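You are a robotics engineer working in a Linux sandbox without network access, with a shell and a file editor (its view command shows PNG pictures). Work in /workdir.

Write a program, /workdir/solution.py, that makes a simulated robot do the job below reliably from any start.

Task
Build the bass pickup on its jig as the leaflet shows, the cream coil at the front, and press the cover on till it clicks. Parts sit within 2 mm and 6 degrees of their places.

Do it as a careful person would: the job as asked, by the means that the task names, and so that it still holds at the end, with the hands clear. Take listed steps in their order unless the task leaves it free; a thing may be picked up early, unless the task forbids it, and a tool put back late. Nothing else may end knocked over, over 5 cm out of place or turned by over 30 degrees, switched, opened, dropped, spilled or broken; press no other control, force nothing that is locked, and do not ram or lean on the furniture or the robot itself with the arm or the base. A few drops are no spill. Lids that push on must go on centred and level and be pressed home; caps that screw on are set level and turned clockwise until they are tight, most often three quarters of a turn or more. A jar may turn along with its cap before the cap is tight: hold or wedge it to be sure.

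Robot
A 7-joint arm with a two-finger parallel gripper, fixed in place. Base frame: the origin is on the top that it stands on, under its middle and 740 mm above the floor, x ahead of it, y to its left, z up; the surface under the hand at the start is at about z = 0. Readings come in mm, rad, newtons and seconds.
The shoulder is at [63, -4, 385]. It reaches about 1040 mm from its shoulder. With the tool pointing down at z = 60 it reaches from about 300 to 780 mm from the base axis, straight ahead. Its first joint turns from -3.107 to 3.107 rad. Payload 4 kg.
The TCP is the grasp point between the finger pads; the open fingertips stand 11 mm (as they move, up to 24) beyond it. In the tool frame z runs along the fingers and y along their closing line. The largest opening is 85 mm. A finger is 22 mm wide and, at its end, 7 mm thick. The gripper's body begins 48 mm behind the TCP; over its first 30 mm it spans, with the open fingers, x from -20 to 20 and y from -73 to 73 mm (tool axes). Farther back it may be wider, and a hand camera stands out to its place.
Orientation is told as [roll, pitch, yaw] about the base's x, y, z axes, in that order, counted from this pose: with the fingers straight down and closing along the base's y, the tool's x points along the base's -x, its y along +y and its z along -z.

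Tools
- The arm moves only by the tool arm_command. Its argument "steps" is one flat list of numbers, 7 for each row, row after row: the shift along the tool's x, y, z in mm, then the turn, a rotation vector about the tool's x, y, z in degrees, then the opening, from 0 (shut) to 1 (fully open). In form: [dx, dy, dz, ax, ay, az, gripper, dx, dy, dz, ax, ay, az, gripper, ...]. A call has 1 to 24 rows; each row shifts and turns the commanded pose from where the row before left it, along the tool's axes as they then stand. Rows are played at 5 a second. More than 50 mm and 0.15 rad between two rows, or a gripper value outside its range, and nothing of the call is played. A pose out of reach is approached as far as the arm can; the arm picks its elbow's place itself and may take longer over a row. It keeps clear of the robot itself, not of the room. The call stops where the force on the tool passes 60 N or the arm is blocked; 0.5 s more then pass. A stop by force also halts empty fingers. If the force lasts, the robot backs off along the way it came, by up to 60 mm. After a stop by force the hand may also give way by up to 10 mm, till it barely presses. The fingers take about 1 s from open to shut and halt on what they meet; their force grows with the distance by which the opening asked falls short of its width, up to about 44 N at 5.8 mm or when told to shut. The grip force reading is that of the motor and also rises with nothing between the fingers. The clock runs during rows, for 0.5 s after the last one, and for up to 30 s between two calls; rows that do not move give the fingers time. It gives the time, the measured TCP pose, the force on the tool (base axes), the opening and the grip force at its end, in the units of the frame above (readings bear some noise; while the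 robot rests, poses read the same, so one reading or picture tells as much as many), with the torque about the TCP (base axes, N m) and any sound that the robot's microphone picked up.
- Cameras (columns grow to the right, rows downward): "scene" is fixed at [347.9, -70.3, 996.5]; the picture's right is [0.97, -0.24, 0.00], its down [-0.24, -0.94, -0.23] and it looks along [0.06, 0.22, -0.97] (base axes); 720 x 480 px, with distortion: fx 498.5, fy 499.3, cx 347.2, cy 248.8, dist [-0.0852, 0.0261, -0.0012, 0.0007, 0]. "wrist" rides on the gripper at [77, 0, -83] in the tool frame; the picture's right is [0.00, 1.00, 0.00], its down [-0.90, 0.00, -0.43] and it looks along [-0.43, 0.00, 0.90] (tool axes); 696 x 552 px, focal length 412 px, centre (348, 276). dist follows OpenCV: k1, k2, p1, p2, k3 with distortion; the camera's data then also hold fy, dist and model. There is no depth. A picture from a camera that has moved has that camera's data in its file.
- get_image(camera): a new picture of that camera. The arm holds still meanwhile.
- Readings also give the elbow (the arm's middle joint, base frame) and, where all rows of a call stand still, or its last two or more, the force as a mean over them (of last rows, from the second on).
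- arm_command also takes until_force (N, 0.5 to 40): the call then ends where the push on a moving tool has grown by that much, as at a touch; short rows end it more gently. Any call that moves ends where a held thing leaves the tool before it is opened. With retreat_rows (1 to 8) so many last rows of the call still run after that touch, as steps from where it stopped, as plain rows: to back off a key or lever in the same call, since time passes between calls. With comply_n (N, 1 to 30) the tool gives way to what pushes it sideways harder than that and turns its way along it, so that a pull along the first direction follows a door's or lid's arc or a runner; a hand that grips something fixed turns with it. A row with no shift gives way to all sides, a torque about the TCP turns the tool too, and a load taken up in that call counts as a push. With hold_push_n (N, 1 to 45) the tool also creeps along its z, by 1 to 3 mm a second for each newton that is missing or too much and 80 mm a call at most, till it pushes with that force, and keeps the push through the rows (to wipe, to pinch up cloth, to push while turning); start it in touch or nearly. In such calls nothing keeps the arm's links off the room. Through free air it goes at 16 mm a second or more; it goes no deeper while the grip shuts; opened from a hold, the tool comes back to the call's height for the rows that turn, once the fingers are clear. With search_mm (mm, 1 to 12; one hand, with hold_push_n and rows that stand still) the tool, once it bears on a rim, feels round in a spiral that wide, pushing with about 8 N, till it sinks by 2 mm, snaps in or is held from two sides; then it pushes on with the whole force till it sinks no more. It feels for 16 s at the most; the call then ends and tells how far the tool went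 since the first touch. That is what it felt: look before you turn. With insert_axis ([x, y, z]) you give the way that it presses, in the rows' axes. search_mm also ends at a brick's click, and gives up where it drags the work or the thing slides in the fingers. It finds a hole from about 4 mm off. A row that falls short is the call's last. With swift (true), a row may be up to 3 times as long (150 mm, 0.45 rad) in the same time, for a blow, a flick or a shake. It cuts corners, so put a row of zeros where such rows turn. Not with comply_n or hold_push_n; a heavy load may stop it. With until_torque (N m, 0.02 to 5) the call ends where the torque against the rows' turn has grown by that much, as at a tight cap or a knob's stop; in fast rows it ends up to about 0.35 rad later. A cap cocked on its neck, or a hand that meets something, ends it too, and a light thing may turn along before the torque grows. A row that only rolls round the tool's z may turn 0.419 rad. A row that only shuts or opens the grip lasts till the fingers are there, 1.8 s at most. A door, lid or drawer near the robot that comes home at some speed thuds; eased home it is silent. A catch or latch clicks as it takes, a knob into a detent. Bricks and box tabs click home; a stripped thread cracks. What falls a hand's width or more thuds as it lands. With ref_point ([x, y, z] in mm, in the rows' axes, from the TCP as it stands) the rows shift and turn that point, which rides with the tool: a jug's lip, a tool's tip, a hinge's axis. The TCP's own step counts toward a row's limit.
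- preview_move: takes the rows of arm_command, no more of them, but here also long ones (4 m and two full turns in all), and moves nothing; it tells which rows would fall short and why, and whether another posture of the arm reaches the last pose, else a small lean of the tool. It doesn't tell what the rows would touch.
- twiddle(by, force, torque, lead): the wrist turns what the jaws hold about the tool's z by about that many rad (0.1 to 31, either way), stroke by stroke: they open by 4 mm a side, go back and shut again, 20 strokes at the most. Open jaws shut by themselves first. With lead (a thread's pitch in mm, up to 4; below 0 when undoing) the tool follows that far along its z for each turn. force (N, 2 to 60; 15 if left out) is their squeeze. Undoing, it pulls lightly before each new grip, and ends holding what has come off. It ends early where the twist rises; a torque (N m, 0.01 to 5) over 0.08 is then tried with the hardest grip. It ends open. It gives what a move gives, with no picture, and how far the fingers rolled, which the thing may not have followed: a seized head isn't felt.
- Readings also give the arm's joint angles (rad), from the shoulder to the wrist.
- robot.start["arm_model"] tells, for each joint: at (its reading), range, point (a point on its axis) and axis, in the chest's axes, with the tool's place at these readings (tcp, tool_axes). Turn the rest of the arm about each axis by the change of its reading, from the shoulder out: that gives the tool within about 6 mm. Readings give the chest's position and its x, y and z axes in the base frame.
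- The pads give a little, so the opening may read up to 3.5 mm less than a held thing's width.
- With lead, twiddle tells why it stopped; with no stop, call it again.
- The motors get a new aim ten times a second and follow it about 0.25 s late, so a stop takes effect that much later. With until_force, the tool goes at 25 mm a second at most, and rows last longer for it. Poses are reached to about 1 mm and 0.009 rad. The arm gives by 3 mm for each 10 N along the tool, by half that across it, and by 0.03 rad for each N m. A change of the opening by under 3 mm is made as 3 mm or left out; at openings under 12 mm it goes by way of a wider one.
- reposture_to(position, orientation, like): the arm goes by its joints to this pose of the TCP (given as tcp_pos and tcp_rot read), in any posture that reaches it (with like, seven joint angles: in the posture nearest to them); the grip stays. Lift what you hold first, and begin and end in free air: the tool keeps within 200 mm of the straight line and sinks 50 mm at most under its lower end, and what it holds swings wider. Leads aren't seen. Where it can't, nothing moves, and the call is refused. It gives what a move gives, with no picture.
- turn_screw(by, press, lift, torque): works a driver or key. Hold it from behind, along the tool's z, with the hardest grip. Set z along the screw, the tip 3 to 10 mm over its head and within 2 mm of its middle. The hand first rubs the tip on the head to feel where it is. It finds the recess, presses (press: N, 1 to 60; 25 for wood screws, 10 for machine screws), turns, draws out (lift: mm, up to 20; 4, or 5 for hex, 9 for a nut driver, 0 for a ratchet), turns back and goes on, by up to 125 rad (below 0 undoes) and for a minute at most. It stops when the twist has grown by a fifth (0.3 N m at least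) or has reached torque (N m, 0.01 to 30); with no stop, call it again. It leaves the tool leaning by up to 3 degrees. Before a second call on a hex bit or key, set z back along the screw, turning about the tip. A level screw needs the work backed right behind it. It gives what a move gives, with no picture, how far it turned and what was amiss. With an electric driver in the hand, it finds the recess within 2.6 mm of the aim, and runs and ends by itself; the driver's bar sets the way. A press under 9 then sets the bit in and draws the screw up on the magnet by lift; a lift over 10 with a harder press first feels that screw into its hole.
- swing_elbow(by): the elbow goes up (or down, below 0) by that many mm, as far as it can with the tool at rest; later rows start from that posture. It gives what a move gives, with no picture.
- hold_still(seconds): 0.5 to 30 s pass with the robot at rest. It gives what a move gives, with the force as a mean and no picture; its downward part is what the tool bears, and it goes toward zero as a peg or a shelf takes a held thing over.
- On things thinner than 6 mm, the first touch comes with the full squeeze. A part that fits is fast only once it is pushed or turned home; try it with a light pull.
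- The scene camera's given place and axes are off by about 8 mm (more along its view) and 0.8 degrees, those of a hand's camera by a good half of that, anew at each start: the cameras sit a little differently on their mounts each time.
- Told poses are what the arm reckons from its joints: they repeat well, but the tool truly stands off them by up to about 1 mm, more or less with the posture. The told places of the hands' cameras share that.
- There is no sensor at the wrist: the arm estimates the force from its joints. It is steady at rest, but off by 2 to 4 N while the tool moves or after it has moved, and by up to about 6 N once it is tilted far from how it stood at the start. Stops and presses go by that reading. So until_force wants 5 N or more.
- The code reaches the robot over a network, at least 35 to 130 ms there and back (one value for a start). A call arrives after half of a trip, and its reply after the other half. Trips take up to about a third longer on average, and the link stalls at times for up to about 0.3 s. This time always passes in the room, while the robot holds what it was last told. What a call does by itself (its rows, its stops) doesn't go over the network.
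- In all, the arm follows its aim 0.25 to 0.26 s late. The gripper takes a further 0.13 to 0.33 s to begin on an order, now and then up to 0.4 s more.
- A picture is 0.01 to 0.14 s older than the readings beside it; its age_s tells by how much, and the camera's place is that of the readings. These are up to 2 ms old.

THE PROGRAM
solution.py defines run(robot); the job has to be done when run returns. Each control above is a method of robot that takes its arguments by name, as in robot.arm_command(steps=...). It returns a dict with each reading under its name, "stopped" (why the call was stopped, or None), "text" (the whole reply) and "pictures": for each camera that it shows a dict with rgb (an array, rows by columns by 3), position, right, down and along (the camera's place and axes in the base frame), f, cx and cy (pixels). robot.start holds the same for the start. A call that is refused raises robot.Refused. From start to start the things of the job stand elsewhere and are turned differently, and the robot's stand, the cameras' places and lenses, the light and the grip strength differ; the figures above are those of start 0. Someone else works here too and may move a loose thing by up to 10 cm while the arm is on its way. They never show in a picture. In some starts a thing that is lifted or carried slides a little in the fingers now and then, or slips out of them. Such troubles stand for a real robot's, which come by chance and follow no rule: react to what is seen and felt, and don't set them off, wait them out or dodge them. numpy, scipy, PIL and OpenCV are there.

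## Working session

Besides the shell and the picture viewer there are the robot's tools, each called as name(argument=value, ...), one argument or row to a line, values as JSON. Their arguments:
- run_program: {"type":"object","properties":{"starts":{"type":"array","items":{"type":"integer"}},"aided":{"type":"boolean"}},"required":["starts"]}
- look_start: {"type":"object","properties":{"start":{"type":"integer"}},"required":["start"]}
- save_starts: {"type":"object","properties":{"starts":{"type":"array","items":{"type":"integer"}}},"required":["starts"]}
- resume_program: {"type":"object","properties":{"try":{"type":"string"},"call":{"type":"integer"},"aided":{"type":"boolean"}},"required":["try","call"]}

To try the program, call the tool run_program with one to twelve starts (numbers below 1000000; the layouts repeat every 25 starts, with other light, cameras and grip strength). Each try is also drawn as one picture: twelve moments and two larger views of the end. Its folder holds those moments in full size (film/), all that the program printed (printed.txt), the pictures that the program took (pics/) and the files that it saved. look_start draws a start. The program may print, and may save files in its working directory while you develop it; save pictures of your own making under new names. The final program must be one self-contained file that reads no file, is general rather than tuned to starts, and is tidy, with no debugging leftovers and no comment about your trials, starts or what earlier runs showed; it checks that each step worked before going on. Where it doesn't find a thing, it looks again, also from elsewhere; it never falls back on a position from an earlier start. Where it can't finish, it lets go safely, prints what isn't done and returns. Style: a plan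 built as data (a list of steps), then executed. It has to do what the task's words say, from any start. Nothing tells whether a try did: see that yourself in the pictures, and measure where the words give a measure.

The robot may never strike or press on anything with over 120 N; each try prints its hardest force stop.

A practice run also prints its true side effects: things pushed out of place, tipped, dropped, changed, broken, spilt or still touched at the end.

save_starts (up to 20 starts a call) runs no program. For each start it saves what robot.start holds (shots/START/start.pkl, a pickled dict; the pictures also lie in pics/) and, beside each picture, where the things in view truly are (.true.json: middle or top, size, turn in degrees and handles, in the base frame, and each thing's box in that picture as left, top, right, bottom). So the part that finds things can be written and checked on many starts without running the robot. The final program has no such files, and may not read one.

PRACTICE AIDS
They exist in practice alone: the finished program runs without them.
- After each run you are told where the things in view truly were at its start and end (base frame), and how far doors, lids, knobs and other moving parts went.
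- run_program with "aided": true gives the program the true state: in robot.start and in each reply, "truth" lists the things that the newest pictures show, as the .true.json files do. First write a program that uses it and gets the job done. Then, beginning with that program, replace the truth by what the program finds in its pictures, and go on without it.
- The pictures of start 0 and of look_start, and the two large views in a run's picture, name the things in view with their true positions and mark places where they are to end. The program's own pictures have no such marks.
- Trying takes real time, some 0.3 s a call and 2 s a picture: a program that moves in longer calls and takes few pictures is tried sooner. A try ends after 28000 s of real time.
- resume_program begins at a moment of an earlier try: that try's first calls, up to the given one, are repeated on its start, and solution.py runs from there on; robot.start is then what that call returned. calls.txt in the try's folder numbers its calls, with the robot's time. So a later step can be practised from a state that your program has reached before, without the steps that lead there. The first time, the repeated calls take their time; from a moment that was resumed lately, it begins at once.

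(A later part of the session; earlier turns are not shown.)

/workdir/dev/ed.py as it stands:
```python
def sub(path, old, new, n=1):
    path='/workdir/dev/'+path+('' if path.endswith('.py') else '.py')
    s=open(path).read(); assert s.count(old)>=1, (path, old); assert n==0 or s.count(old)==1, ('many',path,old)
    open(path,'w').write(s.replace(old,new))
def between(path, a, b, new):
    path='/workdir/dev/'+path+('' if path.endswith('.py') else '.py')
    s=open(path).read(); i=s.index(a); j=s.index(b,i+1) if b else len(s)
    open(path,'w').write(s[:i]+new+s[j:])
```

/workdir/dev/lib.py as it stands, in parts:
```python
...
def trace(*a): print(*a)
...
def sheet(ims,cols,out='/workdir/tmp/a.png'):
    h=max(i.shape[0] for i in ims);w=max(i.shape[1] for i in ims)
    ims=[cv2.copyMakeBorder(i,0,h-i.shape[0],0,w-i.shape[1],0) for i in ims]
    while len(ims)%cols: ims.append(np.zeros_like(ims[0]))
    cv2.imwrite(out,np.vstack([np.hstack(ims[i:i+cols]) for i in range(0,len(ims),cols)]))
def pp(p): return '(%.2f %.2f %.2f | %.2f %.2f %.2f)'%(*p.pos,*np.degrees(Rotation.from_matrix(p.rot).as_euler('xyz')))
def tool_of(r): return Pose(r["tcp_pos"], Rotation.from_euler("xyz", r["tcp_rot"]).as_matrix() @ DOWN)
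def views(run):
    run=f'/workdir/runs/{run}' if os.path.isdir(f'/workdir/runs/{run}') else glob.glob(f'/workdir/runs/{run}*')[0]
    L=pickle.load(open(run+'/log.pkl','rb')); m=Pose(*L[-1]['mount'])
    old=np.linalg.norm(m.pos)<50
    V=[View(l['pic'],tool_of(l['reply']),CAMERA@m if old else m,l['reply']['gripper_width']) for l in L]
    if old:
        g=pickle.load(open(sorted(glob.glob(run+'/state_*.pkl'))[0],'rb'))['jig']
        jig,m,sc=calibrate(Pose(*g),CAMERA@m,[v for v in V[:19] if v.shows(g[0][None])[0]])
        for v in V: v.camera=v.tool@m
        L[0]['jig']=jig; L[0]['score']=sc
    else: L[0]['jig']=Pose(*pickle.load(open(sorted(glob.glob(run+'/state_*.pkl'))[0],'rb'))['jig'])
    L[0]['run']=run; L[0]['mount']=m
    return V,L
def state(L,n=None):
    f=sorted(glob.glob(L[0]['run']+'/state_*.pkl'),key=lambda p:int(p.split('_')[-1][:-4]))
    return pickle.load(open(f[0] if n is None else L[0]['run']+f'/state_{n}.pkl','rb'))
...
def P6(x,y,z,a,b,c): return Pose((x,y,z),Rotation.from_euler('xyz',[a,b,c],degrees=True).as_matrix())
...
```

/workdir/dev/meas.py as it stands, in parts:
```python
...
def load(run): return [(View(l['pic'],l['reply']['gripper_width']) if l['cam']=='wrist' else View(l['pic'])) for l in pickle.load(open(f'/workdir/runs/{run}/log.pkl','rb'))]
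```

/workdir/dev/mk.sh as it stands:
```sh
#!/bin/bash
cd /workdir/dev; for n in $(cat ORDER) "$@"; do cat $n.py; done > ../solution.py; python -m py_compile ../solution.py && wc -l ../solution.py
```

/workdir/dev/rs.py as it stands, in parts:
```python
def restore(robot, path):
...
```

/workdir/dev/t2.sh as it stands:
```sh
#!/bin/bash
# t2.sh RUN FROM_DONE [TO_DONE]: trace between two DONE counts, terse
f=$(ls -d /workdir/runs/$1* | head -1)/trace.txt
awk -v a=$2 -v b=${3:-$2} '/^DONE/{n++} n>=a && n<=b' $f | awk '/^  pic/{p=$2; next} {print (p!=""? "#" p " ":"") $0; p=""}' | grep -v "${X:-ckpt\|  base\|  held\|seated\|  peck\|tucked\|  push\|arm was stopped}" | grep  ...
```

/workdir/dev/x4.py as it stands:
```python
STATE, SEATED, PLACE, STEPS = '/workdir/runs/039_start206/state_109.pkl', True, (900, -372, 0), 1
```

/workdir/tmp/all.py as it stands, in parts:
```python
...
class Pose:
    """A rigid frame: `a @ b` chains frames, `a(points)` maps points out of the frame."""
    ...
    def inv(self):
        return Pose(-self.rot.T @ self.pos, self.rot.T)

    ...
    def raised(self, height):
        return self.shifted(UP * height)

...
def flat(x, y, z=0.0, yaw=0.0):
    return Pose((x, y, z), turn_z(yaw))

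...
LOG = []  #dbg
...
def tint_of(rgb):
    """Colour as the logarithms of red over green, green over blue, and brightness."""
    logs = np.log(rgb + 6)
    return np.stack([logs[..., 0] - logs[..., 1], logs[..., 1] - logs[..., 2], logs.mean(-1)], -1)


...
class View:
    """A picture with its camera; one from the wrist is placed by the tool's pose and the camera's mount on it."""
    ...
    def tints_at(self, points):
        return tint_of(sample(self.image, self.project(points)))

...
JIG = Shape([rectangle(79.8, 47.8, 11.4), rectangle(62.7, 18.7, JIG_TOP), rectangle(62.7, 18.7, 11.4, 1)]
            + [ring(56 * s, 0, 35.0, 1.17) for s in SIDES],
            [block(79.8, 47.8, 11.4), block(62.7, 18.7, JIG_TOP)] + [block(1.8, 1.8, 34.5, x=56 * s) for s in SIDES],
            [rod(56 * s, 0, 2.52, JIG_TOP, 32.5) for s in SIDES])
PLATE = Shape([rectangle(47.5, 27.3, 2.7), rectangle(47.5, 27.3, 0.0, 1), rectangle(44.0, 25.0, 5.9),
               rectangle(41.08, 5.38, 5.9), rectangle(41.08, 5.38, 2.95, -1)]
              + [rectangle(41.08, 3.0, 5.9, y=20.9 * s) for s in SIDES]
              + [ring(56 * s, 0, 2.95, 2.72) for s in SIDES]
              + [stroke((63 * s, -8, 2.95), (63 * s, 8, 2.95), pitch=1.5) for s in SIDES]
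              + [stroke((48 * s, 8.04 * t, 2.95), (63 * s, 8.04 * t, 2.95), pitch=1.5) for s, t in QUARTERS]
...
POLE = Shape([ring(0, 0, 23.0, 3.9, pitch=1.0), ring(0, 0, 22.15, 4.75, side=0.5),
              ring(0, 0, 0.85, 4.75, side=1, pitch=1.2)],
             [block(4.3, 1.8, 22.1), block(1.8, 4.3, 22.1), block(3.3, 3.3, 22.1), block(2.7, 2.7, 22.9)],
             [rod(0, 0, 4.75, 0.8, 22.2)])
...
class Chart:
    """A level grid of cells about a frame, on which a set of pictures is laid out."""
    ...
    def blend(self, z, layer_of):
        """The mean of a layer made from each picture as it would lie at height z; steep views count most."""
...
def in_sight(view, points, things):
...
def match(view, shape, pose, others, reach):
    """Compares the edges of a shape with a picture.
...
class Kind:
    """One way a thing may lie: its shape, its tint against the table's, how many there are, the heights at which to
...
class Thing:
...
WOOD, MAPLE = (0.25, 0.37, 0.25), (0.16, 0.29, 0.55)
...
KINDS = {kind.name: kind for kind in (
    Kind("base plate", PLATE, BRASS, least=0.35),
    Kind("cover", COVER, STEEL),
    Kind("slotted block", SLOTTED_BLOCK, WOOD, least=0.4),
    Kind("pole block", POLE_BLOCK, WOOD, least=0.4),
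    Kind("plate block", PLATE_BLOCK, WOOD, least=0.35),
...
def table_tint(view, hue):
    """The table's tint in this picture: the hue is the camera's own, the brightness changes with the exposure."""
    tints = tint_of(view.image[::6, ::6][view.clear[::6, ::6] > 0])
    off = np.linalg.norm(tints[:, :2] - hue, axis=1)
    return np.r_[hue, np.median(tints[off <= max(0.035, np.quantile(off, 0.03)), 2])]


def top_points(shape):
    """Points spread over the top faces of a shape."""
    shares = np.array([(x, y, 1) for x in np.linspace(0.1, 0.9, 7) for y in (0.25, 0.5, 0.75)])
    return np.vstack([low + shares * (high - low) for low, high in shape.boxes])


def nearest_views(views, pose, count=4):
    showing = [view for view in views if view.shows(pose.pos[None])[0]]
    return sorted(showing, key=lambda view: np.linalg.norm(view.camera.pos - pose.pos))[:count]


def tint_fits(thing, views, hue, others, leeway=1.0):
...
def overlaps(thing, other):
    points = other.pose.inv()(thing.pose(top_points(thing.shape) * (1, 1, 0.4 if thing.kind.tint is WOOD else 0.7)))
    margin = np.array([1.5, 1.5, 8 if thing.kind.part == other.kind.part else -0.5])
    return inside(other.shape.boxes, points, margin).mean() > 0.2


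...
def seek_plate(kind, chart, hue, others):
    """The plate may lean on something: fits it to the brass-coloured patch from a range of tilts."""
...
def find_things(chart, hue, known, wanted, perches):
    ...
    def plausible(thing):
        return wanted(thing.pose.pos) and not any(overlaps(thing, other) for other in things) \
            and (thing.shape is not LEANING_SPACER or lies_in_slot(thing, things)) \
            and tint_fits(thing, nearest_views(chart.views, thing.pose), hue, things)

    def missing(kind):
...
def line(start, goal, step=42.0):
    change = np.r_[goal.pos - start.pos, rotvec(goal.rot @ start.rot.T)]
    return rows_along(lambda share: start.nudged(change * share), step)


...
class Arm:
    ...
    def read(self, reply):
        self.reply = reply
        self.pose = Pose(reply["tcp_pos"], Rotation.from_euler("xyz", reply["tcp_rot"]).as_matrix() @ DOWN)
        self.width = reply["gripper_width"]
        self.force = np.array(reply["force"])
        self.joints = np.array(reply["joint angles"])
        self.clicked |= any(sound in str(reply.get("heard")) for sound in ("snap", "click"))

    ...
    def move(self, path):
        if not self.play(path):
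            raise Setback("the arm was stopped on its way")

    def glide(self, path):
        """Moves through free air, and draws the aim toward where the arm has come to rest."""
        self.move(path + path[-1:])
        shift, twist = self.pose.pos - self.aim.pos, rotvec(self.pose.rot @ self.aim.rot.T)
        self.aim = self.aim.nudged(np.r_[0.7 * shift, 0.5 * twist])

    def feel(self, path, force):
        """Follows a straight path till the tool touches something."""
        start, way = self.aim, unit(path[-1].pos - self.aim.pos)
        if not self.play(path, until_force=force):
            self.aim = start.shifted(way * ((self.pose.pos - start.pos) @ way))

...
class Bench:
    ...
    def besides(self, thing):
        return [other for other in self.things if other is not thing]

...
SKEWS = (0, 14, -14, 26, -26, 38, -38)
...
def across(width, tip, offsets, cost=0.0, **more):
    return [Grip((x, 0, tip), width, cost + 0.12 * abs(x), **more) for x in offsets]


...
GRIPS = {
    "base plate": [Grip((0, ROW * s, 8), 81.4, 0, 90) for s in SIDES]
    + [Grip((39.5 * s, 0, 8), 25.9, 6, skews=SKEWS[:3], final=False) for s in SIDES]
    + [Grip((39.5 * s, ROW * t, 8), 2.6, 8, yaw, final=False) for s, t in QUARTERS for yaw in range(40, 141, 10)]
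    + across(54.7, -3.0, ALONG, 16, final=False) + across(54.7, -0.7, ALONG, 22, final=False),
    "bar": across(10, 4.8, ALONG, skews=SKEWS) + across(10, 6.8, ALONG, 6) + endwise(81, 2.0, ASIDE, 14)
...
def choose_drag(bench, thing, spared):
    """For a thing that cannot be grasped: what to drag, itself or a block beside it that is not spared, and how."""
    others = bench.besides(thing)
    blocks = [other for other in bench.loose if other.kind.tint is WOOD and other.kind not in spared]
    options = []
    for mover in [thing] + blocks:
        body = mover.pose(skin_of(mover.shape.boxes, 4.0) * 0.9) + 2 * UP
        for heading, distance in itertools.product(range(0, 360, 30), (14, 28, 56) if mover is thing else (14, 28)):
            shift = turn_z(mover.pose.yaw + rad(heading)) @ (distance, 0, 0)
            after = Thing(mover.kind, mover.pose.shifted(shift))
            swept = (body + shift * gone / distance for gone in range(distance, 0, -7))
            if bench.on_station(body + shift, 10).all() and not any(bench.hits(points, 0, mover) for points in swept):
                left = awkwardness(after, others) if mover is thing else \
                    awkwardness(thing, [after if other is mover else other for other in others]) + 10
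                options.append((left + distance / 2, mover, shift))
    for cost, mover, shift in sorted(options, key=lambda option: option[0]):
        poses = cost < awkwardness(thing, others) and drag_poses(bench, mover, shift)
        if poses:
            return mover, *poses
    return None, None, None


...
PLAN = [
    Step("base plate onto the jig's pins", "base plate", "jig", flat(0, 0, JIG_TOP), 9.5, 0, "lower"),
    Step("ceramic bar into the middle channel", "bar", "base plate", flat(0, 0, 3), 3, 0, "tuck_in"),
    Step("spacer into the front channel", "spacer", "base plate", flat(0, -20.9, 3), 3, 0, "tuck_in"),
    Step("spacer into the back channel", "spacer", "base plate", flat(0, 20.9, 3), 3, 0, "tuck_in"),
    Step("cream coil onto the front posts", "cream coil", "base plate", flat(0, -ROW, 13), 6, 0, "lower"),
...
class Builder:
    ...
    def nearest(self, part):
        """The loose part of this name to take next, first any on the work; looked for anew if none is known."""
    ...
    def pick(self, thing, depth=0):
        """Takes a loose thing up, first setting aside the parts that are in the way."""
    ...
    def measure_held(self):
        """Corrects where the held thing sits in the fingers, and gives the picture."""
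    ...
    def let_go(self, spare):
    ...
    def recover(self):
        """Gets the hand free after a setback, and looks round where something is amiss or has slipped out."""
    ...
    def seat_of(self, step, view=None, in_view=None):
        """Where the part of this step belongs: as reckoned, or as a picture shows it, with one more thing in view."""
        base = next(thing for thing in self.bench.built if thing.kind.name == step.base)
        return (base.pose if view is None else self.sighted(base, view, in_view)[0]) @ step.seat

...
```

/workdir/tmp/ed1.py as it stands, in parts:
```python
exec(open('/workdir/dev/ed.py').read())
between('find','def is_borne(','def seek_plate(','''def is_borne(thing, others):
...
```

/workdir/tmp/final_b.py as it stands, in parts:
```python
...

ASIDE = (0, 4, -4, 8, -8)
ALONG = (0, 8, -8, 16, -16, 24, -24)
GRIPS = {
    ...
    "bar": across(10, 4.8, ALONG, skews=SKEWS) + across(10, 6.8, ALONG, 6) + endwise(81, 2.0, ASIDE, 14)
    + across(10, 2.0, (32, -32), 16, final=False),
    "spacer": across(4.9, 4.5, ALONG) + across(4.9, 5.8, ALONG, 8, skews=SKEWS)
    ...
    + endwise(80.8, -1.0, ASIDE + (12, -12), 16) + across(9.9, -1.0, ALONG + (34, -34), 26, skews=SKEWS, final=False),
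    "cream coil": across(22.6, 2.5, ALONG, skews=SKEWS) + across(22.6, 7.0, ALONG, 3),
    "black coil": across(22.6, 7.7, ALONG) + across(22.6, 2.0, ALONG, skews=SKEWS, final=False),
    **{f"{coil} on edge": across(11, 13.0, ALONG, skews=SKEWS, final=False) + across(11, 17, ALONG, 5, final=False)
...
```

View /workdir/tmp/a.png

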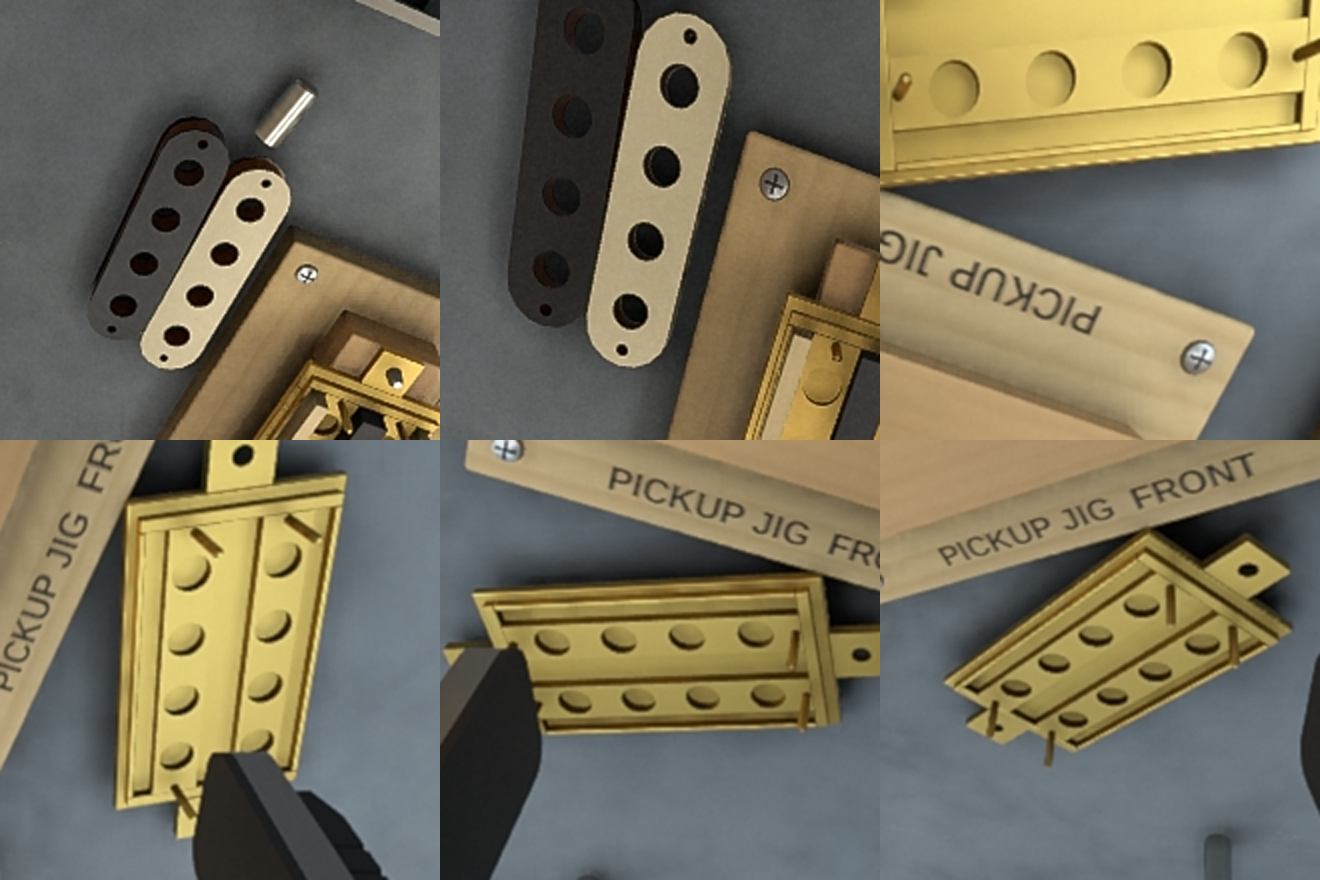

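```bash
cd /workdir && cat > tmp/t.py <<'EOF'
exec(open('/workdir/dev/lib.py').read())
V,L=views('046_start316')
s=state(L); hue=s['hue']; print('hue',hue)
J=L[0]['jig']; W=V[8:20]
chart=Chart(W,flat(*J.pos[:2],0,J.yaw),400,310,1.5)
g=chart.blend(10.0, lambda image, _: tint_of(image)[..., 1] - hue[1]) + np.zeros(chart.size)
r=chart.blend(10.0, lambda image, _: tint_of(image)[..., 0] - hue[0]) + np.zeros(chart.size)
brass = chart.blend(10.0, lambda image, _: tint_of(image)[..., 1] - hue[1] > 0.5) + np.zeros(chart.size)
patches = ndimage.label(ndimage.gaussian_filter(brass, 2) > 0.4)[0]
sizes = np.bincount(patches.ravel())[1:] * chart.cell ** 2
print(sizes[sizes>500])
known=[Thing(Kind("jig", JIG, WOOD), J)]
for t in seek_plate(KINDS['base plate'],chart,hue,known):
    vs=nearest_views(W,t.pose); pts=t.pose(top_points(PLATE))
    tints=[view.tints_at(pts[seen][None])[0] - table_tint(view, hue) for view in vs for seen in [in_sight(view, pts, known)] if seen.any()]
    print(pp(t.pose),t.score,overlaps(t,known[0]),tint_fits(t,vs,hue,known),np.median(np.vstack(tints),0))
f=lambda a:cv2.cvtColor(np.clip(a*255,0,255).astype(np.uint8)[::-1],cv2.COLOR_GRAY2BGR)
sheet([f(g),f(r),f(brass)],2)
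EOF
python tmp/t.py; cat > tmp/t2.py <<'EOF'
import glob,re,collections
C=collections.defaultdict(lambda:[0,0]); 
for f in sorted(glob.glob('/workdir/runs/0[2-4]*/trace.txt')):
    T=open(f).read().split('\n')
    if any(l.startswith(('INJ','EXP')) for l in T): continue
    cur=None
    for l in T:
        m=re.match(r'take (.*?) tool \(.*?\| (\S+) (\S+) (\S+)\)',l)
        if m:
            p=max(abs(float(m[2])),abs(float(m[3]))); cur=(m[1],'0-17' if p<17 else '18-30' if p<30 else '30+'); C[cur][0]+=1
        if l.startswith('LOST') and cur: C[cur][1]+=1; 
        if l.startswith('LOST') and cur and cur[1]!='0-17': print(f.split('/')[3],cur,l)
for k in sorted(C): print(k,C[k])
EOF
python tmp/t2.py
```

```text
hue [-0.07 -0.05]
[5503.5  1127.25]
(524.33 -327.07 7.41 | -6.92 3.04 158.78) 0.6879229123515509 False False [0.15 0.54 0.33]
022_start19 ('cream coil', '30+') LOST cream coil [ 491.3 -421.6   80.9]
027_start62 ('flat spacer', '30+') LOST spacer [ 382.4 -276.1   58.2]
039_start206 ('cream coil', '30+') LOST cream coil [ 857.32 -369.67   46.36] [ 849.9 -359.7   71. ]
046_start316 ('cream coil', '30+') LOST cream coil [ 835.18 -328.97   48.95] [ 825.3 -330.3   74.3]
046_start316 ('cream coil', '30+') LOST cream coil [ 830.55 -329.43   57.  ] [ 811.7 -336.6   80.5]
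046_start316 ('cream coil', '30+') LOST cream coil [ 811.16 -335.95   48.69] [ 801.9 -340.6   70.2]
('bar', '0-17') [61, 2]
('bar', '18-30') [1, 0]
('bar', '30+') [2, 0]
('base plate', '0-17') [65, 5]
('base plate', '18-30') [12, 0]
('base plate', '30+') [2, 0]
('black coil', '0-17') [57, 1]
('black coil on edge', '0-17') [21, 2]
('cover', '0-17') [48, 0]
('cover', '30+') [2, 0]
('cream coil', '0-17') [58, 1]
('cream coil', '18-30') [7, 0]
('cream coil', '30+') [20, 5]
('flat spacer', '0-17') [4, 0]
('flat spacer', '30+') [8, 1]
('leaning spacer', '0-17') [10, 0]
('lying pole piece', '0-17') [4, 0]
('lying pole piece', '30+') [2, 0]
('pole piece', '0-17') [394, 3]
('pole piece', '18-30') [4, 0]
('pole piece', '30+') [3, 0]
('spacer', '0-17') [122, 4]
('spacer', '18-30') [3, 0]
```

View /workdir/tmp/a.png

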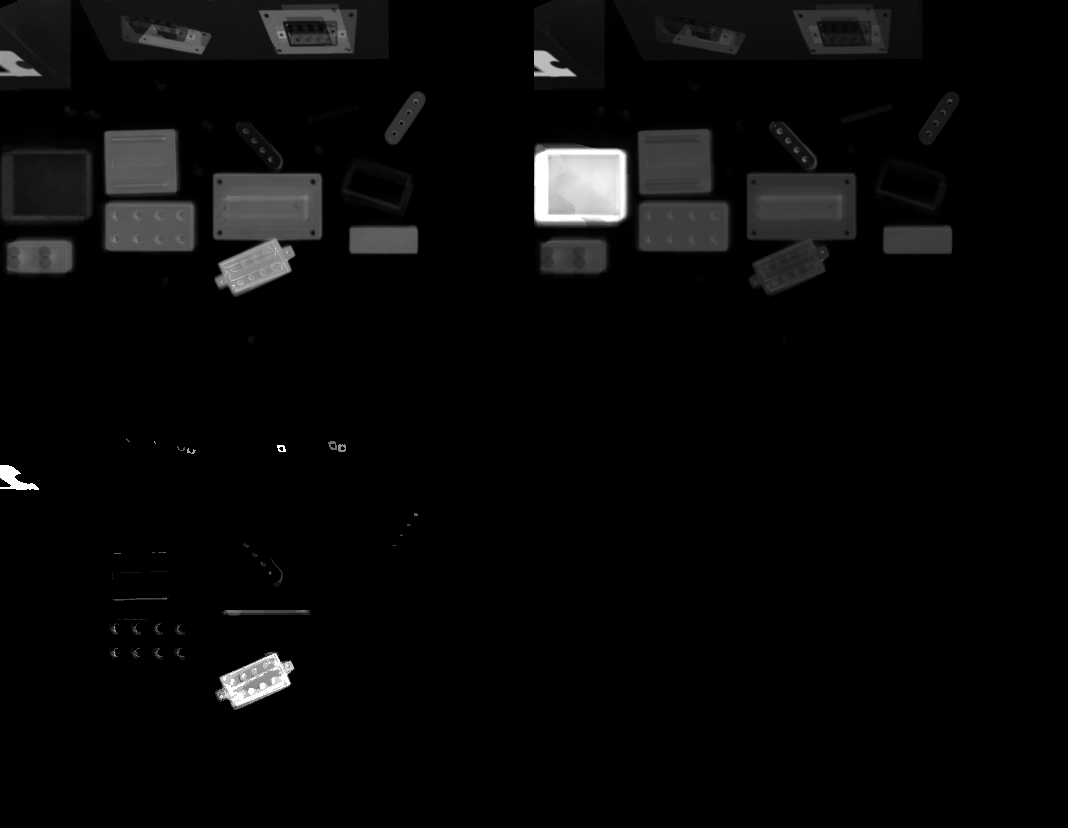

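```bash
cd /workdir && cat > tmp/t.py <<'EOF'
exec(open('/workdir/dev/lib.py').read())
seen=set(); out=[]
for d in sorted(glob.glob('/workdir/runs/0[2-4]*'),reverse=True):
    if not os.path.exists(d+'/log.pkl') or not glob.glob(d+'/state_*.pkl'): continue
    k=d.split('start')[-1]
    if k in seen or not k.isdigit(): continue
    T=open(d+'/trace.txt').read().split('\n')
    if not any(l.startswith('leaflet') for l in T): continue
    L=pickle.load(open(d+'/log.pkl','rb')); m=Pose(*L[-1]['mount']); L[0]['run']=d
    n=0; stock=[]
    for l in T:
        if l.startswith('  pic') and not stock: n=int(l.split()[1])
        if l.startswith('   stock'):
            name=l[9:l.index('(')].rsplit(' ',2); stock.append((name[0],float(name[1]),P6(*map(float,l[l.index('(')+1:-1].replace('|','').split()))))
        elif stock: break
    seen.add(k)
    W=[View(l['pic'],tool_of(l['reply']),m,l['reply']['gripper_width']) for l in L[max(0,n-11):n+1]]
    s=state(L); hue=s['hue']; J=Pose(*s['jig'])
    things=[Thing(Kind('jig',JIG,WOOD),J)]+[Thing(KINDS[a],p,sc) for a,sc,p in stock]
    for t in things:
        pts=t.pose(top_points(t.shape)); o=[x for x in things if x is not t]
        tints=[view.tints_at(pts[se][None])[0] - table_tint(view, hue) for view in nearest_views(W,t.pose) for se in [in_sight(view, pts, o)] if se.any()]
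        if tints: out.append((k,t.kind.name,t.score,np.median(np.vstack(tints),0),hue))
pickle.dump(out,open('/workdir/tmp/o.pkl','wb'))
print(len(seen))
jig={o[0]:o[3] for o in out if o[1]=='jig'}
for name in ['jig']+list(KINDS):
    R=[o for o in out if o[1]==name]
    if not R: continue
    K=KINDS.get(name) or Kind('jig',JIG,WOOD); A=np.array([o[3] for o in R]); D=np.linalg.norm((A-K.tint)/K.spread,axis=1); S=np.array([o[2] for o in R])
    Jt=np.array([jig[o[0]] for o in R])
    print('%-14s'%name,len(R),'mean',A.mean(0),'sd',A.std(0),'dist q50/90/max',np.quantile(D,[.5,.9,1]),'score min/q5',np.quantile(S,[0,.05]),K.least,'corr',np.array([np.corrcoef(A[:,i],Jt[:,i])[0,1] for i in range(3)]))
print(jig['316'])
EOF
time python tmp/t.py
```

```text
87
jig            87 mean [0.2  0.32 0.29] sd [0.01 0.01 0.03] dist q50/90/max [0.63 0.73 0.88] score min/q5 [1. 1.] 0.5 corr [1. 1. 1.]
base plate     84 mean [0.22 0.65 0.09] sd [0.02 0.02 0.22] dist q50/90/max [0.3  0.58 0.9 ] score min/q5 [0.59 0.63] 0.35 corr [ 0.12  0.26 -0.17]
cover          87 mean [0.06 0.07 0.28] sd [0.01 0.01 0.1 ] dist q50/90/max [0.06 0.15 0.33] score min/q5 [0.72 0.8 ] 0.5 corr [ 0.09 -0.05 -0.04]
slotted block  87 mean [0.26 0.36 0.26] sd [0.01 0.01 0.04] dist q50/90/max [0.11 0.21 0.43] score min/q5 [0.77 0.8 ] 0.4 corr [0.45 0.12 0.58]
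pole block     87 mean [0.26 0.37 0.2 ] sd [0.01 0.01 0.11] dist q50/90/max [0.11 0.48 0.99] score min/q5 [0.61 0.8 ] 0.4 corr [ 0.02 -0.09 -0.09]
plate block    87 mean [0.25 0.37 0.25] sd [0.01 0.01 0.04] dist q50/90/max [0.1  0.23 0.31] score min/q5 [0.46 0.68] 0.35 corr [ 0.4   0.18 -0.09]
tray           86 mean [ 0.87  0.09 -0.23] sd [0.03 0.01 0.06] dist q50/90/max [0.29 0.63 0.9 ] score min/q5 [0.64 0.65] 0.2 corr [0.32 0.6  0.38]
cream coil     87 mean [0.1  0.21 0.52] sd [0.01 0.01 0.03] dist q50/90/max [0.1  0.17 0.22] score min/q5 [0.55 0.76] 0.35 corr [0.31 0.43 0.15]
black coil     82 mean [ 0.08  0.05 -0.7 ] sd [0.01 0.01 0.11] dist q50/90/max [0.18 0.45 0.66] score min/q5 [0.62 0.66] 0.35 corr [0.37 0.37 0.41]
bar            87 mean [ 0.04  0.02 -0.4 ] sd [0.01 0.   0.05] dist q50/90/max [0.15 0.23 0.34] score min/q5 [0.6  0.65] 0.4 corr [0.21 0.32 0.11]
spacer         174 mean [0.15 0.29 0.54] sd [0.01 0.01 0.04] dist q50/90/max [0.12 0.22 0.82] score min/q5 [0.79 0.83] 0.5 corr [0.33 0.09 0.48]
pole piece     691 mean [0.06 0.08 0.6 ] sd [0.02 0.03 0.2 ] dist q50/90/max [0.22 0.38 0.81] score min/q5 [0.42 0.64] 0.38 corr [ 0.13  0.01 -0.05]
lying pole piece 4 mean [0.05 0.08 0.59] sd [0.01 0.02 0.03] dist q50/90/max [0.17 0.24 0.26] score min/q5 [0.51 0.52] 0.42 corr [ 0.94  0.84 -0.15]
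[0.19 0.31 0.26]
real	0m35.093s
user	0m27.852s
sys	0m4.892s
```

```bash
cd /workdir && python - <<'EOF'
import pickle,numpy as np
out=pickle.load(open('/workdir/tmp/o.pkl','rb'))
ks={o[0] for o in out}
print([k for k in ks if not any(o[0]==k and o[1]=='black coil' for o in out)], [k for k in ks if not any(o[0]==k and o[1]=='base plate' for o in out)])
EOF
ls runs/046_start316/state_* | sort -t_ -k3 -n | head -5; grep -n "ckpt\|DONE" runs/046_start316/trace.txt | head -10; sed -n 1,60p dev/kin.py
cat > dev/x8.py <<'EOF'

def run(robot):
    builder, k, tool = restore(robot, STATE)
    step = PLAN[k]
    builder.held = None
    b = builder
    b.bench.built.append(Thing(KINDS[step.part], b.seat_of(step)))
    b.fitted = dict(zip(PLAN, b.bench.built[1:]))
    b.arm.aim = b.arm.pose
    try:
        for n in range(16):
            tip = TIPS[n % len(TIPS)]
            GRIPS["cream coil"] = across(22.6, tip, (0,), skews=SKEWS, pitches=(40, -40))
            try:
                thing = b.nearest("cream coil")
                b.pick(thing)
                if b.held.kind.part != 'cream coil' or b.held.kind.toppled: break
                b.arm.move([0.0] * 3)
                b.measure_held()
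                trace('EXP ok', tip, pp(b.held.pose.inv() @ b.grasp.held), b.arm.width)
                b.arm.glide(line(b.arm.aim, b.grasp.tool.raised(6), 10))
                b.arm.feel(line(b.arm.aim, b.arm.aim.raised(-8), 1.5), 5)
                b.let_go(10); b.bench.loose.append(thing)
            except Setback as s:
                trace('EXP lost', tip, s)
                b.amiss = s.place
                b.recover()
    except Exception:
        import traceback; trace(traceback.format_exc())
    pickle.dump(LOG, open('log.pkl', 'wb'))
EOF
```

```text
['4', '29', '104', '54', '129'] ['170', '138', '316']
runs/046_start316/state_255.pkl
runs/046_start316/state_268.pkl
runs/046_start316/state_281.pkl
runs/046_start316/state_294.pkl
runs/046_start316/state_366.pkl
300:  ckpt 255
305:DONE base plate onto the jig's pins 575.1 call 260
313:  ckpt 268
319:DONE ceramic bar into the middle channel 603.2 call 273
327:  ckpt 281
333:DONE spacer into the front channel 632.9 call 286
341:  ckpt 294
347:DONE spacer into the back channel 663.4 call 299
444:  ckpt 366
450:DONE cream coil onto the front posts 807.1 call 372


# ---------------------------------------------------------------- the arm's build

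AXIS = np.array([60.0, 0.0])
SHOULDER_HEIGHT, UPPER_ARM, FOREARM, HAND = 385.0, 420.8, 314.4, 309.5
WRIST_SPAN = (256.0, 727.0)
WRIST_BENT = 0.22
FULL_OPENING, NARROW, EMPTY = 85.0, 12.5, 0.5
CAMERA = Pose((77.0, 0.0, -83.0), np.array([[0, 1, 0], [-0.9024, 0, -0.4309], [-0.4309, 0, 0.9024]]).T)


def block(hx, hy, top, foot=0.0, x=0.0, y=0.0):
    """A box as its low and high corner."""
    return (x - hx, y - hy, foot), (x + hx, y + hy, top)


def corners_of(boxes):
    return np.array([[(x, y, z) for x in box[:, 0] for y in box[:, 1] for z in box[:, 2]] for box in np.array(boxes)])


def skin_of(boxes, pitch):
    """Points on the faces of boxes, at most a pitch apart."""
    points = []
    for low, high in np.array(boxes, float):
        axes = [np.linspace(a, b, math.ceil(abs(b - a) / pitch) + 1) for a, b in zip(low, high)]
        grid = np.stack(np.meshgrid(*axes), -1)
        points.append(grid[((grid == low) | (grid == high)).any(-1)])
    return np.vstack(points)


def inside(boxes, points, margin=0.0):
    return ((points > boxes[:, :1] - margin) & (points < boxes[:, 1:] + margin)).all(2).any(0)


def tip_reach(width):
    """How far the fingertips stand beyond the TCP at this opening."""
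    return 24.0 - 57.2 + math.sqrt(57.2 ** 2 - (width / 2 - 6) ** 2)


def finger_boxes(width):
    half, tip = width / 2, tip_reach(width)
    return np.array([box for side in (1, -1) for box in (
        block(11, 3.5, tip, tip - 38, y=side * (half + 3.5)),
        block(7.5, 3.5, tip - 3, tip - 45, y=side * (half + 10.5)),
        block(20, 10, tip - 38, tip - 56, y=side * (half + 11)),
        block(20, 25, tip - 50, -75, y=side * (half + 26)))])


@functools.lru_cache(None)
def finger_skin(width, opening):
    """Points round the space that the ends of the fingers sweep as they shut from an opening to a width."""
    half, sweep, tip = width / 2, (opening - width) / 4, tip_reach(width)
    return skin_of([box for side in SIDES for box in (
        block(11, 3.5 + sweep, tip, tip - 38, y=side * (half + 3.5 + sweep)),
        block(7.5, 3, tip - 4, tip - 38, y=side * (opening / 2 + 10)))], 3.0)


@functools.lru_cache(None)
def hand_skin(opening):
```

```bash
cd /workdir && cat > tmp/e.py <<'EOF'
exec(open('/workdir/dev/ed.py').read())
sub('grasp','''    """For a thing that cannot be grasped: what to drag, itself or a block beside it that is not spared, and how."""
    others = bench.besides(thing)
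    blocks = [other for other in bench.loose if other.kind.tint is WOOD and other.kind not in spared]
    options = []
    for mover in [thing] + blocks:
''','''    """For a thing that cannot be grasped: what to drag and how; itself, a part beside it, or a block not spared."""
    others = bench.besides(thing)
    neighbours = [other for other in bench.loose if other is not thing and other.shape is not POLE
                  and np.linalg.norm(other.pose.pos - thing.pose.pos) < 150
                  and (other.kind.name in GRIPS or other.kind.tint is WOOD and other.kind not in spared)]
    options = []
    for mover in [thing] + neighbours:
''')
sub('find','''            and tint_fits(thing, nearest_views(chart.views, thing.pose), hue, things)
''','''            and (thing.shape is PLATE or tint_fits(thing, nearest_views(chart.views, thing.pose), hue, things))
''')
sub('find','hue[1] > 0.5)','hue[1] > 0.45)')
EOF
python tmp/e.py; echo "STATE, TIPS = '/workdir/runs/046_start316/state_294.pkl', (2.5, 0.3)" > dev/x4.py; dev/mk.sh rs x8 x4; cat > tmp/t.py <<'EOF'
exec(open('/workdir/dev/lib.py').read())
seen=set(); out=[]
for d in sorted(glob.glob('/workdir/runs/0[2-4]*'),reverse=True):
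    if not os.path.exists(d+'/log.pkl') or not glob.glob(d+'/state_*.pkl'): continue
    k=d.split('start')[-1]
    if k in seen or not k.isdigit(): continue
    T=open(d+'/trace.txt').read().split('\n')
    if not any(l.startswith('leaflet') for l in T): continue
    L=pickle.load(open(d+'/log.pkl','rb')); m=Pose(*L[-1]['mount']); L[0]['run']=d
    n=0; stock=[]
    for l in T:
        if l.startswith('  pic') and not stock: n=int(l.split()[1])
        if l.startswith('   stock'):
            name=l[9:l.index('(')].rsplit(' ',2); stock.append((name[0],float(name[1]),P6(*map(float,l[l.index('(')+1:-1].replace('|','').split()))))
        elif stock: break
    seen.add(k)
    W=[View(l['pic'],tool_of(l['reply']),m,l['reply']['gripper_width']) for l in L[max(0,n-11):n+1]]
    s=state(L); hue=s['hue']; J=Pose(*s['jig'])
    known=[Thing(Kind("jig", JIG, WOOD), J)]
    chart=Chart(W,flat(*J.pos[:2],0,J.yaw),400,310,1.5)
    r=list(seek_plate(KINDS['base plate'],chart,hue,known)); old=[x for x in stock if x[0]=='base plate']
    best=max(r,key=lambda t:t.score,default=None)
    if len(r)!=1 or not old or np.linalg.norm(old[0][2].pos-best.pose.pos)>1 or best.score<old[0][1]-0.05:
        print(k,[(round(t.score,2),pp(t.pose),overlaps(t,known[0]),tint_fits(t,nearest_views(W,t.pose),hue,known)) for t in r],old and (old[0][1],pp(old[0][2])))
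print(len(seen))
EOF
python tmp/t.py
```

```text
1902 ../solution.py
316 [(np.float64(0.69), '(524.33 -327.07 7.40 | -6.92 3.04 158.78)', np.False_, np.False_)] []
170 [(np.float64(0.73), '(87.13 -468.03 0.54 | 0.16 0.11 77.95)', np.False_, np.False_)] []
138 [(np.float64(0.66), '(581.04 -469.05 -0.29 | -0.07 0.01 91.38)', np.False_, np.False_)] []
87
```

resume_program(
  try="046_start316",
  call=299,
  aided=true,
)

```text
start 316: the program ran to its end; ended at 1006 s after 197 calls; force stops 0; side effects: none; picture: runs/047_start316/film.png
truly, at the start (base frame, mm): pickup base plate middle [523.0, -327.0, 16.0], turned 159.0 degrees; ceramic bar middle [769.0, -247.0, 5.0], turned 151.0 degrees; maple spacer middle [491.0, -119.0, 14.0], turned -43.0 degrees; cream coil middle [841.0, -328.0, 6.0], turned -169.0 degrees; maple spacer middle [537.0, -69.0, 14.0], turned -43.0 degrees; black coil middle [657.0, -202.0, 6.0], turned 87.0 degrees; pole piece middle [494.0, 30.0, 12.0], turned -22.0 degrees; pole piece middle [718.0, -270.0, 12.0], turned -94.0 degrees; pole piece middle [515.0, 1.0, 12.0], turned 143.0 degrees; pole piece middle [567.0, -167.0, 12.0], turned -27.0 degrees; pole piece middle [446.0, -400.0, 12.0], turned 27.0 degrees; pole piece middle [413.0, -247.0, 12.0], turned -31.0 degrees; pole piece middle [623.0, -128.0, 12.0], turned -108.0 degrees; pole piece middle [616.0, -37.0, 12.0], turned 8.0 degrees; pickup cover middle [737.0, -376.0, 12.0], turned -62.0 degrees; pole block middle [455.0, -173.0, 8.0], turned -45.0 degrees
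truly, at the end (base frame, mm): pickup base plate middle [601.0, -276.0, 36.0], turned -45.0 degrees; ceramic bar middle [600.0, -276.0, 34.0], turned 135.0 degrees; maple spacer middle [586.0, -291.0, 34.0], turned -45.0 degrees; cream coil middle [819.0, -346.0, 6.0], turned -167.0 degrees; maple spacer middle [616.0, -261.0, 34.0], turned -45.0 degrees; black coil middle [657.0, -202.0, 6.0], turned 87.0 degrees; pole piece middle [718.0, -270.0, 12.0], turned -94.0 degrees; pole piece middle [567.0, -167.0, 12.0], turned -27.0 degrees; pole piece middle [446.0, -400.0, 12.0], turned 27.0 degrees; pole piece middle [413.0, -247.0, 12.0], turned -31.0 degrees; pole piece middle [623.0, -128.0, 12.0], turned -108.0 degrees; pickup cover middle [737.0, -376.0, 12.0], turned -62.0 degrees; plate block middle [689.0, -435.0, 8.0], turned -45.0 degrees; leaflet middle [805.0, -31.0, 133.0], turned -45.0 degrees; pole block middle [455.0, -173.0, 8.0], turned -45.0 degrees; slotted block middle [514.0, -94.0, 6.0], turned -43.0 degrees
```

```bash
cd /workdir && grep "EXP\|shut\|Error\|again cream" runs/047*/trace.txt | cut -c1-110 | sed 's/np.float64//g' | paste - - - | awk '{$1=$1};1' | sed 's/again cream coil//; s/), np.*shut/ shut/; s/), ((.*shut/ shut/' | cut -c1-220
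```

```text
 [((0.72), '(841.35 -328.32 1.84 | 0.00 0.00 10.88)', np.True_)] shut (0.12 0.68 0.48 | -0.14 0.18 0.03) 22.4 37.1 EXP lost 2.5 the arm was stopped on its way
 [((0.87), '(840.25 -326.34 2.15 | 0.00 0.00 -0.96)', np.True_)] shut (-0.15 -0.36 -0.02 | 0.08 -0.11 -0.09) 22.4 37.0 EXP lost 0.3 the arm was stopped on its way
 [((0.82), '(819.27 -332.98 2.10 | 0.00 0.00 170.75)', np.True_ shut (-0.70 -1.22 0.24 | -0.22 -0.11 0.06) 22.4 36.5 EXP lost 2.5 the arm was stopped on its way
 [((0.85), '(817.23 -336.20 2.35 | 0.00 0.00 19.24)', np.True_ shut (-0.10 -0.45 0.16 | 0.06 0.01 0.21) 22.4 37.3 EXP ok 0.3 (-0.76 -0.21 1.29 | 0.03 0.05 0.02) 22.4
 [((0.84), '(817.50 -337.69 2.28 | 0.00 0.00 19.34)', np.True_ shut (-0.86 0.14 0.39 | -0.18 0.29 -0.13) 22.4 36.6 EXP ok 2.5 (-0.76 -0.22 2.04 | 0.04 0.19 0.08) 22.4
 [((0.85), '(818.19 -338.02 2.21 | 0.00 0.00 19.28)', np.True_ shut (-0.93 -0.47 0.94 | 0.03 0.01 -0.04) 22.4 37.0 EXP ok 0.3 (-0.75 -0.25 2.25 | 0.04 -0.00 -0.11) 22.4
 [((0.86), '(818.60 -338.54 2.14 | 0.00 0.00 19.71)', np.True_ shut (-0.38 0.75 -0.34 | -0.35 0.01 -0.06) 22.4 37.0 EXP ok 2.5 (-0.15 -0.23 1.19 | 0.04 0.10 0.11) 22.4
 [((0.84), '(818.33 -338.99 2.07 | 0.00 0.00 19.63)', np.True_ shut (-0.42 0.21 0.38 | -0.15 -0.11 0.04) 22.4 37.6 EXP ok 0.3 (-0.54 -0.25 1.66 | 0.04 -0.03 -0.01) 22.4
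 [((0.89), '(818.59 -339.32 2.01 | 0.00 0.00 19.70)', np.True_ shut (0.15 -0.44 1.32 | 0.09 0.06 0.16) 22.4 36.9 EXP ok 2.5 (-1.50 -0.23 1.75 | 0.04 0.13 -0.08) 22.4
 [((0.88), '(819.17 -339.31 1.95 | 0.00 0.00 19.85)', np.True_ shut (0.69 0.23 0.30 | -0.07 -0.11 -0.26) 22.4 36.7 EXP ok 0.3 (-1.01 -0.26 0.96 | 0.04 -0.08 0.04) 22.4
 [((0.89), '(819.21 -339.39 1.90 | 0.00 0.00 19.74)', np.True_ shut (0.19 0.32 0.07 | -0.08 0.12 -0.04) 22.4 37.3 EXP ok 2.5 (-0.82 -0.23 0.89 | 0.04 0.11 0.06) 22.4
 [((0.9), '(819.99 -339.69 1.85 | 0.00 0.00 19.62)', np.True_ shut (0.04 0.20 0.27 | -0.16 0.01 -0.08) 22.4 36.9 EXP ok 0.3 (-0.81 -0.23 0.99 | 0.04 0.07 0.06) 22.4
 [((0.88), '(820.34 -340.11 1.79 | 0.00 0.00 19.55)', np.True_ shut (-0.20 -0.69 -1.03 | 0.24 0.01 0.20) 22.4 36.9 EXP ok 2.5 (0.08 -0.24 0.08 | 0.04 0.09 -0.21) 22.4
 [((0.89), '(820.31 -342.19 1.73 | 0.00 0.00 19.84)', np.True_ shut (-0.33 0.12 0.65 | -0.12 0.18 0.15) 22.4 37.0 EXP ok 0.3 (-1.00 -0.23 1.54 | 0.04 0.20 0.04) 22.4
 [((0.9), '(820.31 -344.13 1.69 | 0.00 0.00 19.50)', np.True_ shut (-0.31 -0.42 0.71 | 0.11 0.12 0.01) 22.4 37.4 EXP lost 2.5 the arm was stopped on its way
 [((0.84), '(817.46 -345.88 1.97 | 0.00 0.00 0.14)', np.True_ shut (-0.16 -0.06 0.46 | 0.13 0.01 0.12) 22.4 37.1 EXP ok 0.3 (-1.62 -0.17 1.44 | 0.03 -0.06 0.53) 22.4
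```

```bash
cd /workdir && cat > tmp/e.py <<'EOF'
exec(open('/workdir/dev/ed.py').read())
sub('grasp','''ASIDE = (0, 4, -4, 8, -8)
''','''def by_corners(width):
    """A hand that leans far holds with the corners of its fingertips alone, so these go down to the thing's foot."""
    return across(width, 0.5, ALONG, -2, pitches=(24, -24, 32, -32, 40, -40, 48, -48), skews=SKEWS, final=False)


ASIDE = (0, 4, -4, 8, -8)
''')
sub('grasp','''    + across(10, 2.0, (32, -32), 16, final=False),''','''    + across(10, 2.0, (32, -32), 16, final=False) + by_corners(10),''')
sub('grasp','''across(22.6, 7.0, ALONG, 3),
    "black coil": across(22.6, 7.7, ALONG) + across(22.6, 2.0, ALONG, skews=SKEWS, final=False),''','''across(22.6, 7.0, ALONG, 3) + by_corners(22.6),
    "black coil": across(22.6, 7.7, ALONG) + across(22.6, 2.0, ALONG, skews=SKEWS, final=False) + by_corners(22.6),''')
EOF
python tmp/e.py; python dev/final.py tmp/final_b.py; grep -n "ckpt\|DONE\|LOST\|   ! " runs/046_start320/trace.txt | tail -8; grep -n "^12[0-9]\|^13[0-3]" runs/046_start320/calls.txt | cut -c1-100; echo "STATE, SEATED, PLACE, STEPS = '/workdir/runs/046_start320/state_109.pkl', True, (297, -586, 0), 3" > dev/x4.py; ls runs/046_start320/state*; dev/mk.sh rs x2 x4
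```

```text
unused run 1796
unused numpy 18
unused lower 1596
unused tuck_in 1600
unused snap_on 1615
1805 lines; long: 0
80:  ckpt 80
86:DONE spacer into the front channel 176.3 call 85
91:   ! 91 190.0 stopped in row 8: the held thing left the tool; the commanded pose is now the measured one [] {}
94:LOST spacer [ 331.38 -328.97   64.96] [ 331.5 -328.6   90. ]
122:  ckpt 109
128:DONE spacer into the back channel 236.7 call 114
133:   ! 121 253.7 stopped in row 9: the held thing left the tool; the commanded pose is now the measured one [] {}
136:LOST cream coil [ 297.74 -586.58  100.  ] [ 219.2 -509.7   97.7]
120:120 251.2 s arm_command
121:121 253.7 s arm_command
122:122 254.6 s arm_command
123:123 257.0 s arm_command
124:124 259.2 s arm_command
125:125 259.2 s get_image
126:126 261.3 s arm_command
127:127 261.4 s get_image
128:128 263.1 s arm_command
129:129 263.2 s get_image
130:130 265.1 s arm_command
131:131 265.1 s get_image
132:132 275.2 s arm_command
133:133 275.2 s get_image
runs/046_start320/state_109.pkl
runs/046_start320/state_54.pkl
runs/046_start320/state_67.pkl
runs/046_start320/state_80.pkl
1897 ../solution.py
```

resume_program(
  try="046_start320",
  call=123,
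  aided=true,
)

```text
start 320: the program ran to its end; ended at 509 s after 107 calls; force stops 0; side effects: none; picture: runs/048_start320/film.png
truly, at the start (base frame, mm): pickup base plate middle [87.0, -468.0, 10.0], turned -102.0 degrees; ceramic bar middle [352.0, -431.0, 5.0], turned 168.0 degrees; maple spacer middle [264.0, -327.0, 14.0], turned -92.0 degrees; cream coil middle [396.0, -708.0, 6.0], turned -114.0 degrees; maple spacer middle [332.0, -330.0, 14.0], turned -92.0 degrees; black coil middle [319.0, -579.0, 6.0], turned 92.0 degrees; pole piece middle [19.0, -283.0, 12.0], turned 166.0 degrees; pole piece middle [388.0, -314.0, 12.0], turned 78.0 degrees; pole piece middle [393.0, -514.0, 12.0], turned -158.0 degrees; pole piece middle [96.0, -338.0, 12.0], turned -121.0 degrees; pole piece middle [471.0, -318.0, 12.0], turned -42.0 degrees; pole piece middle [304.0, -623.0, 12.0], turned 65.0 degrees; pole piece middle [390.0, -555.0, 12.0], turned 57.0 degrees; pole piece middle [63.0, -657.0, 12.0], turned 177.0 degrees; pickup cover middle [305.0, -728.0, 12.0], turned -88.0 degrees; slotted block middle [298.0, -328.0, 6.0], turned -92.0 degrees
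truly, at the end (base frame, mm): pickup base plate middle [230.0, -520.0, 36.0], turned -90.0 degrees; ceramic bar middle [230.0, -520.0, 34.0], turned 90.0 degrees; maple spacer middle [209.0, -520.0, 34.0], turned -90.0 degrees; cream coil middle [218.0, -521.0, 45.0], turned -90.0 degrees; maple spacer middle [251.0, -520.0, 34.0], turned -90.0 degrees; black coil middle [241.0, -521.0, 45.0], turned 90.0 degrees; pole piece middle [19.0, -283.0, 12.0], turned 166.0 degrees; pole piece middle [388.0, -314.0, 12.0], turned 78.0 degrees; pole piece middle [218.0, -492.0, 41.0], turned -163.0 degrees; pole piece middle [96.0, -338.0, 12.0], turned -121.0 degrees; pole piece middle [471.0, -318.0, 12.0], turned -42.0 degrees; pole piece middle [301.0, -637.0, 5.0], turned -10.0 degrees; pole piece middle [63.0, -657.0, 12.0], turned 177.0 degrees; pickup cover middle [305.0, -728.0, 12.0], turned -88.0 degrees; pole block middle [200.0, -344.0, 8.0], turned -90.0 degrees; slotted block middle [298.0, -328.0, 6.0], turned -92.0 degrees
```

```bash
cd /workdir && S="pole\|tray\|block\|cover" dev/t2.sh 048 0 5 | head -70
```

```text
 stock cream coil 1.0 (396.0 -707.5 -1.1 | 0 0 66.0)
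 stock black coil 0.7 (320.3 -578.6 -0.3 | 0 0 -87.4)
 stock lying pole 0.6 (300.8 -636.6 -0.4 | 0 0 80.8)
#4 again cream coil []
!! the cream coil is not where it was
 stock black coil 0.7 (320.3 -578.6 -0.3 | 0 0 -87.4)
 stock cream coil 0.4 (297.6 -612.3 -0.6 | 0 0 -87.8)
#9 again pole [((0.3), '(304.5 -623.0 11.9 | 0 0 0)', )]
!! the pole is not where it was
 stock cream coil 0.9 (296.8 -574.7 -0.7 | 0 0 -89.4)
 stock black coil 0.7 (320.5 -578.7 -0.7 | 0 0 -87.4)
 stock lying pole 0.7 (301.0 -636.9 -0.3 | 0 0 80.3)
!! no way to grasp the cream coil
 stock cream coil 0.8 (296.8 -574.6 -0.4 | 0 0 -89.3)
 stock black coil 0.7 (320.4 -578.7 -0.5 | 0 0 -87.4)
 stock lying pole 0.6 (300.8 -636.8 -0.7 | 0 0 79.3)
drag black coil (0 0 34.5 | 0 0 90.0) [ 24.8 -12.9 0. ]
 dragged [ 25.3 -15.6 0.36] [-1.4 -0.2 10.4]
!! no way to grasp the cream coil
 stock cream coil 0.8 (296.8 -574.7 -0.6 | 0 0 -89.4)
 stock black coil 0.6 (345.0 -593.0 -0.5 | 0 0 -87.2)
 stock lying pole 0.5 (300.9 -636.8 -1.1 | 0 0 85.8)
drag cream coil (0 0 34.5 | 0 0 90.0) [12.0 7.1 0. ]
 dragged [11.0 5.2 0.27] [-1.2 -0.8 7.5]
!! no way to grasp the cream coil
 stock cream coil 0.8 (307.5 -569.2 -0.3 | 0 0 -89.4)
 stock black coil 0.7 (344.8 -592.9 -0.4 | 0 0 -87.4)
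 stock lying pole 0.6 (300.8 -637.0 -0.8 | 0 0 79.8)
#26 again cream coil [((0.8), '(307.4 -569.0 -0.4 | 0 0 90.5)', ), ((0.3), '(307.5 -578.5 -0.3 | 0 0 90.5)', )]
take cream coil tool (307.2 -545.0 25.8 | 0 0 90.5) 22.6 27 T
 shut (0 -0.2 -0.4 | 0.2 -0.2 -0.1) 22.4 32.1
DONE cream coil onto the front posts 456.7 call 188
#29 again black coil [((0.6), '(344.7 -592.8 -0.5 | 0 0 92.6)', )]
take black coil tool (344.7 -592.8 30.9 | 0 0 92.6) 22.6 35 T
 shut (0.1 -0.6 0 | -0.1 0.1 0.1) 22.4 32.3
DONE black coil onto the back posts 482.6 call 201
#32 again pole [((0.7), '(392.5 -513.7 -0.5 | 0 0 0)', ), ((0.3), '(398.5 -522.9 -0.5 | 0 0 0)', )]
take pole tool (392.5 -513.7 36.9 | 0 0 120.0) 9.5 22 T
 shut (-0.2 0.3 0 | 0.2 0.1 0) 9.2 32.7
DONE pole into hole 1 of the cream coil 507.2 call 214
```

```bash
cd /workdir && dev/mk.sh
```

```text
1858 ../solution.py
```

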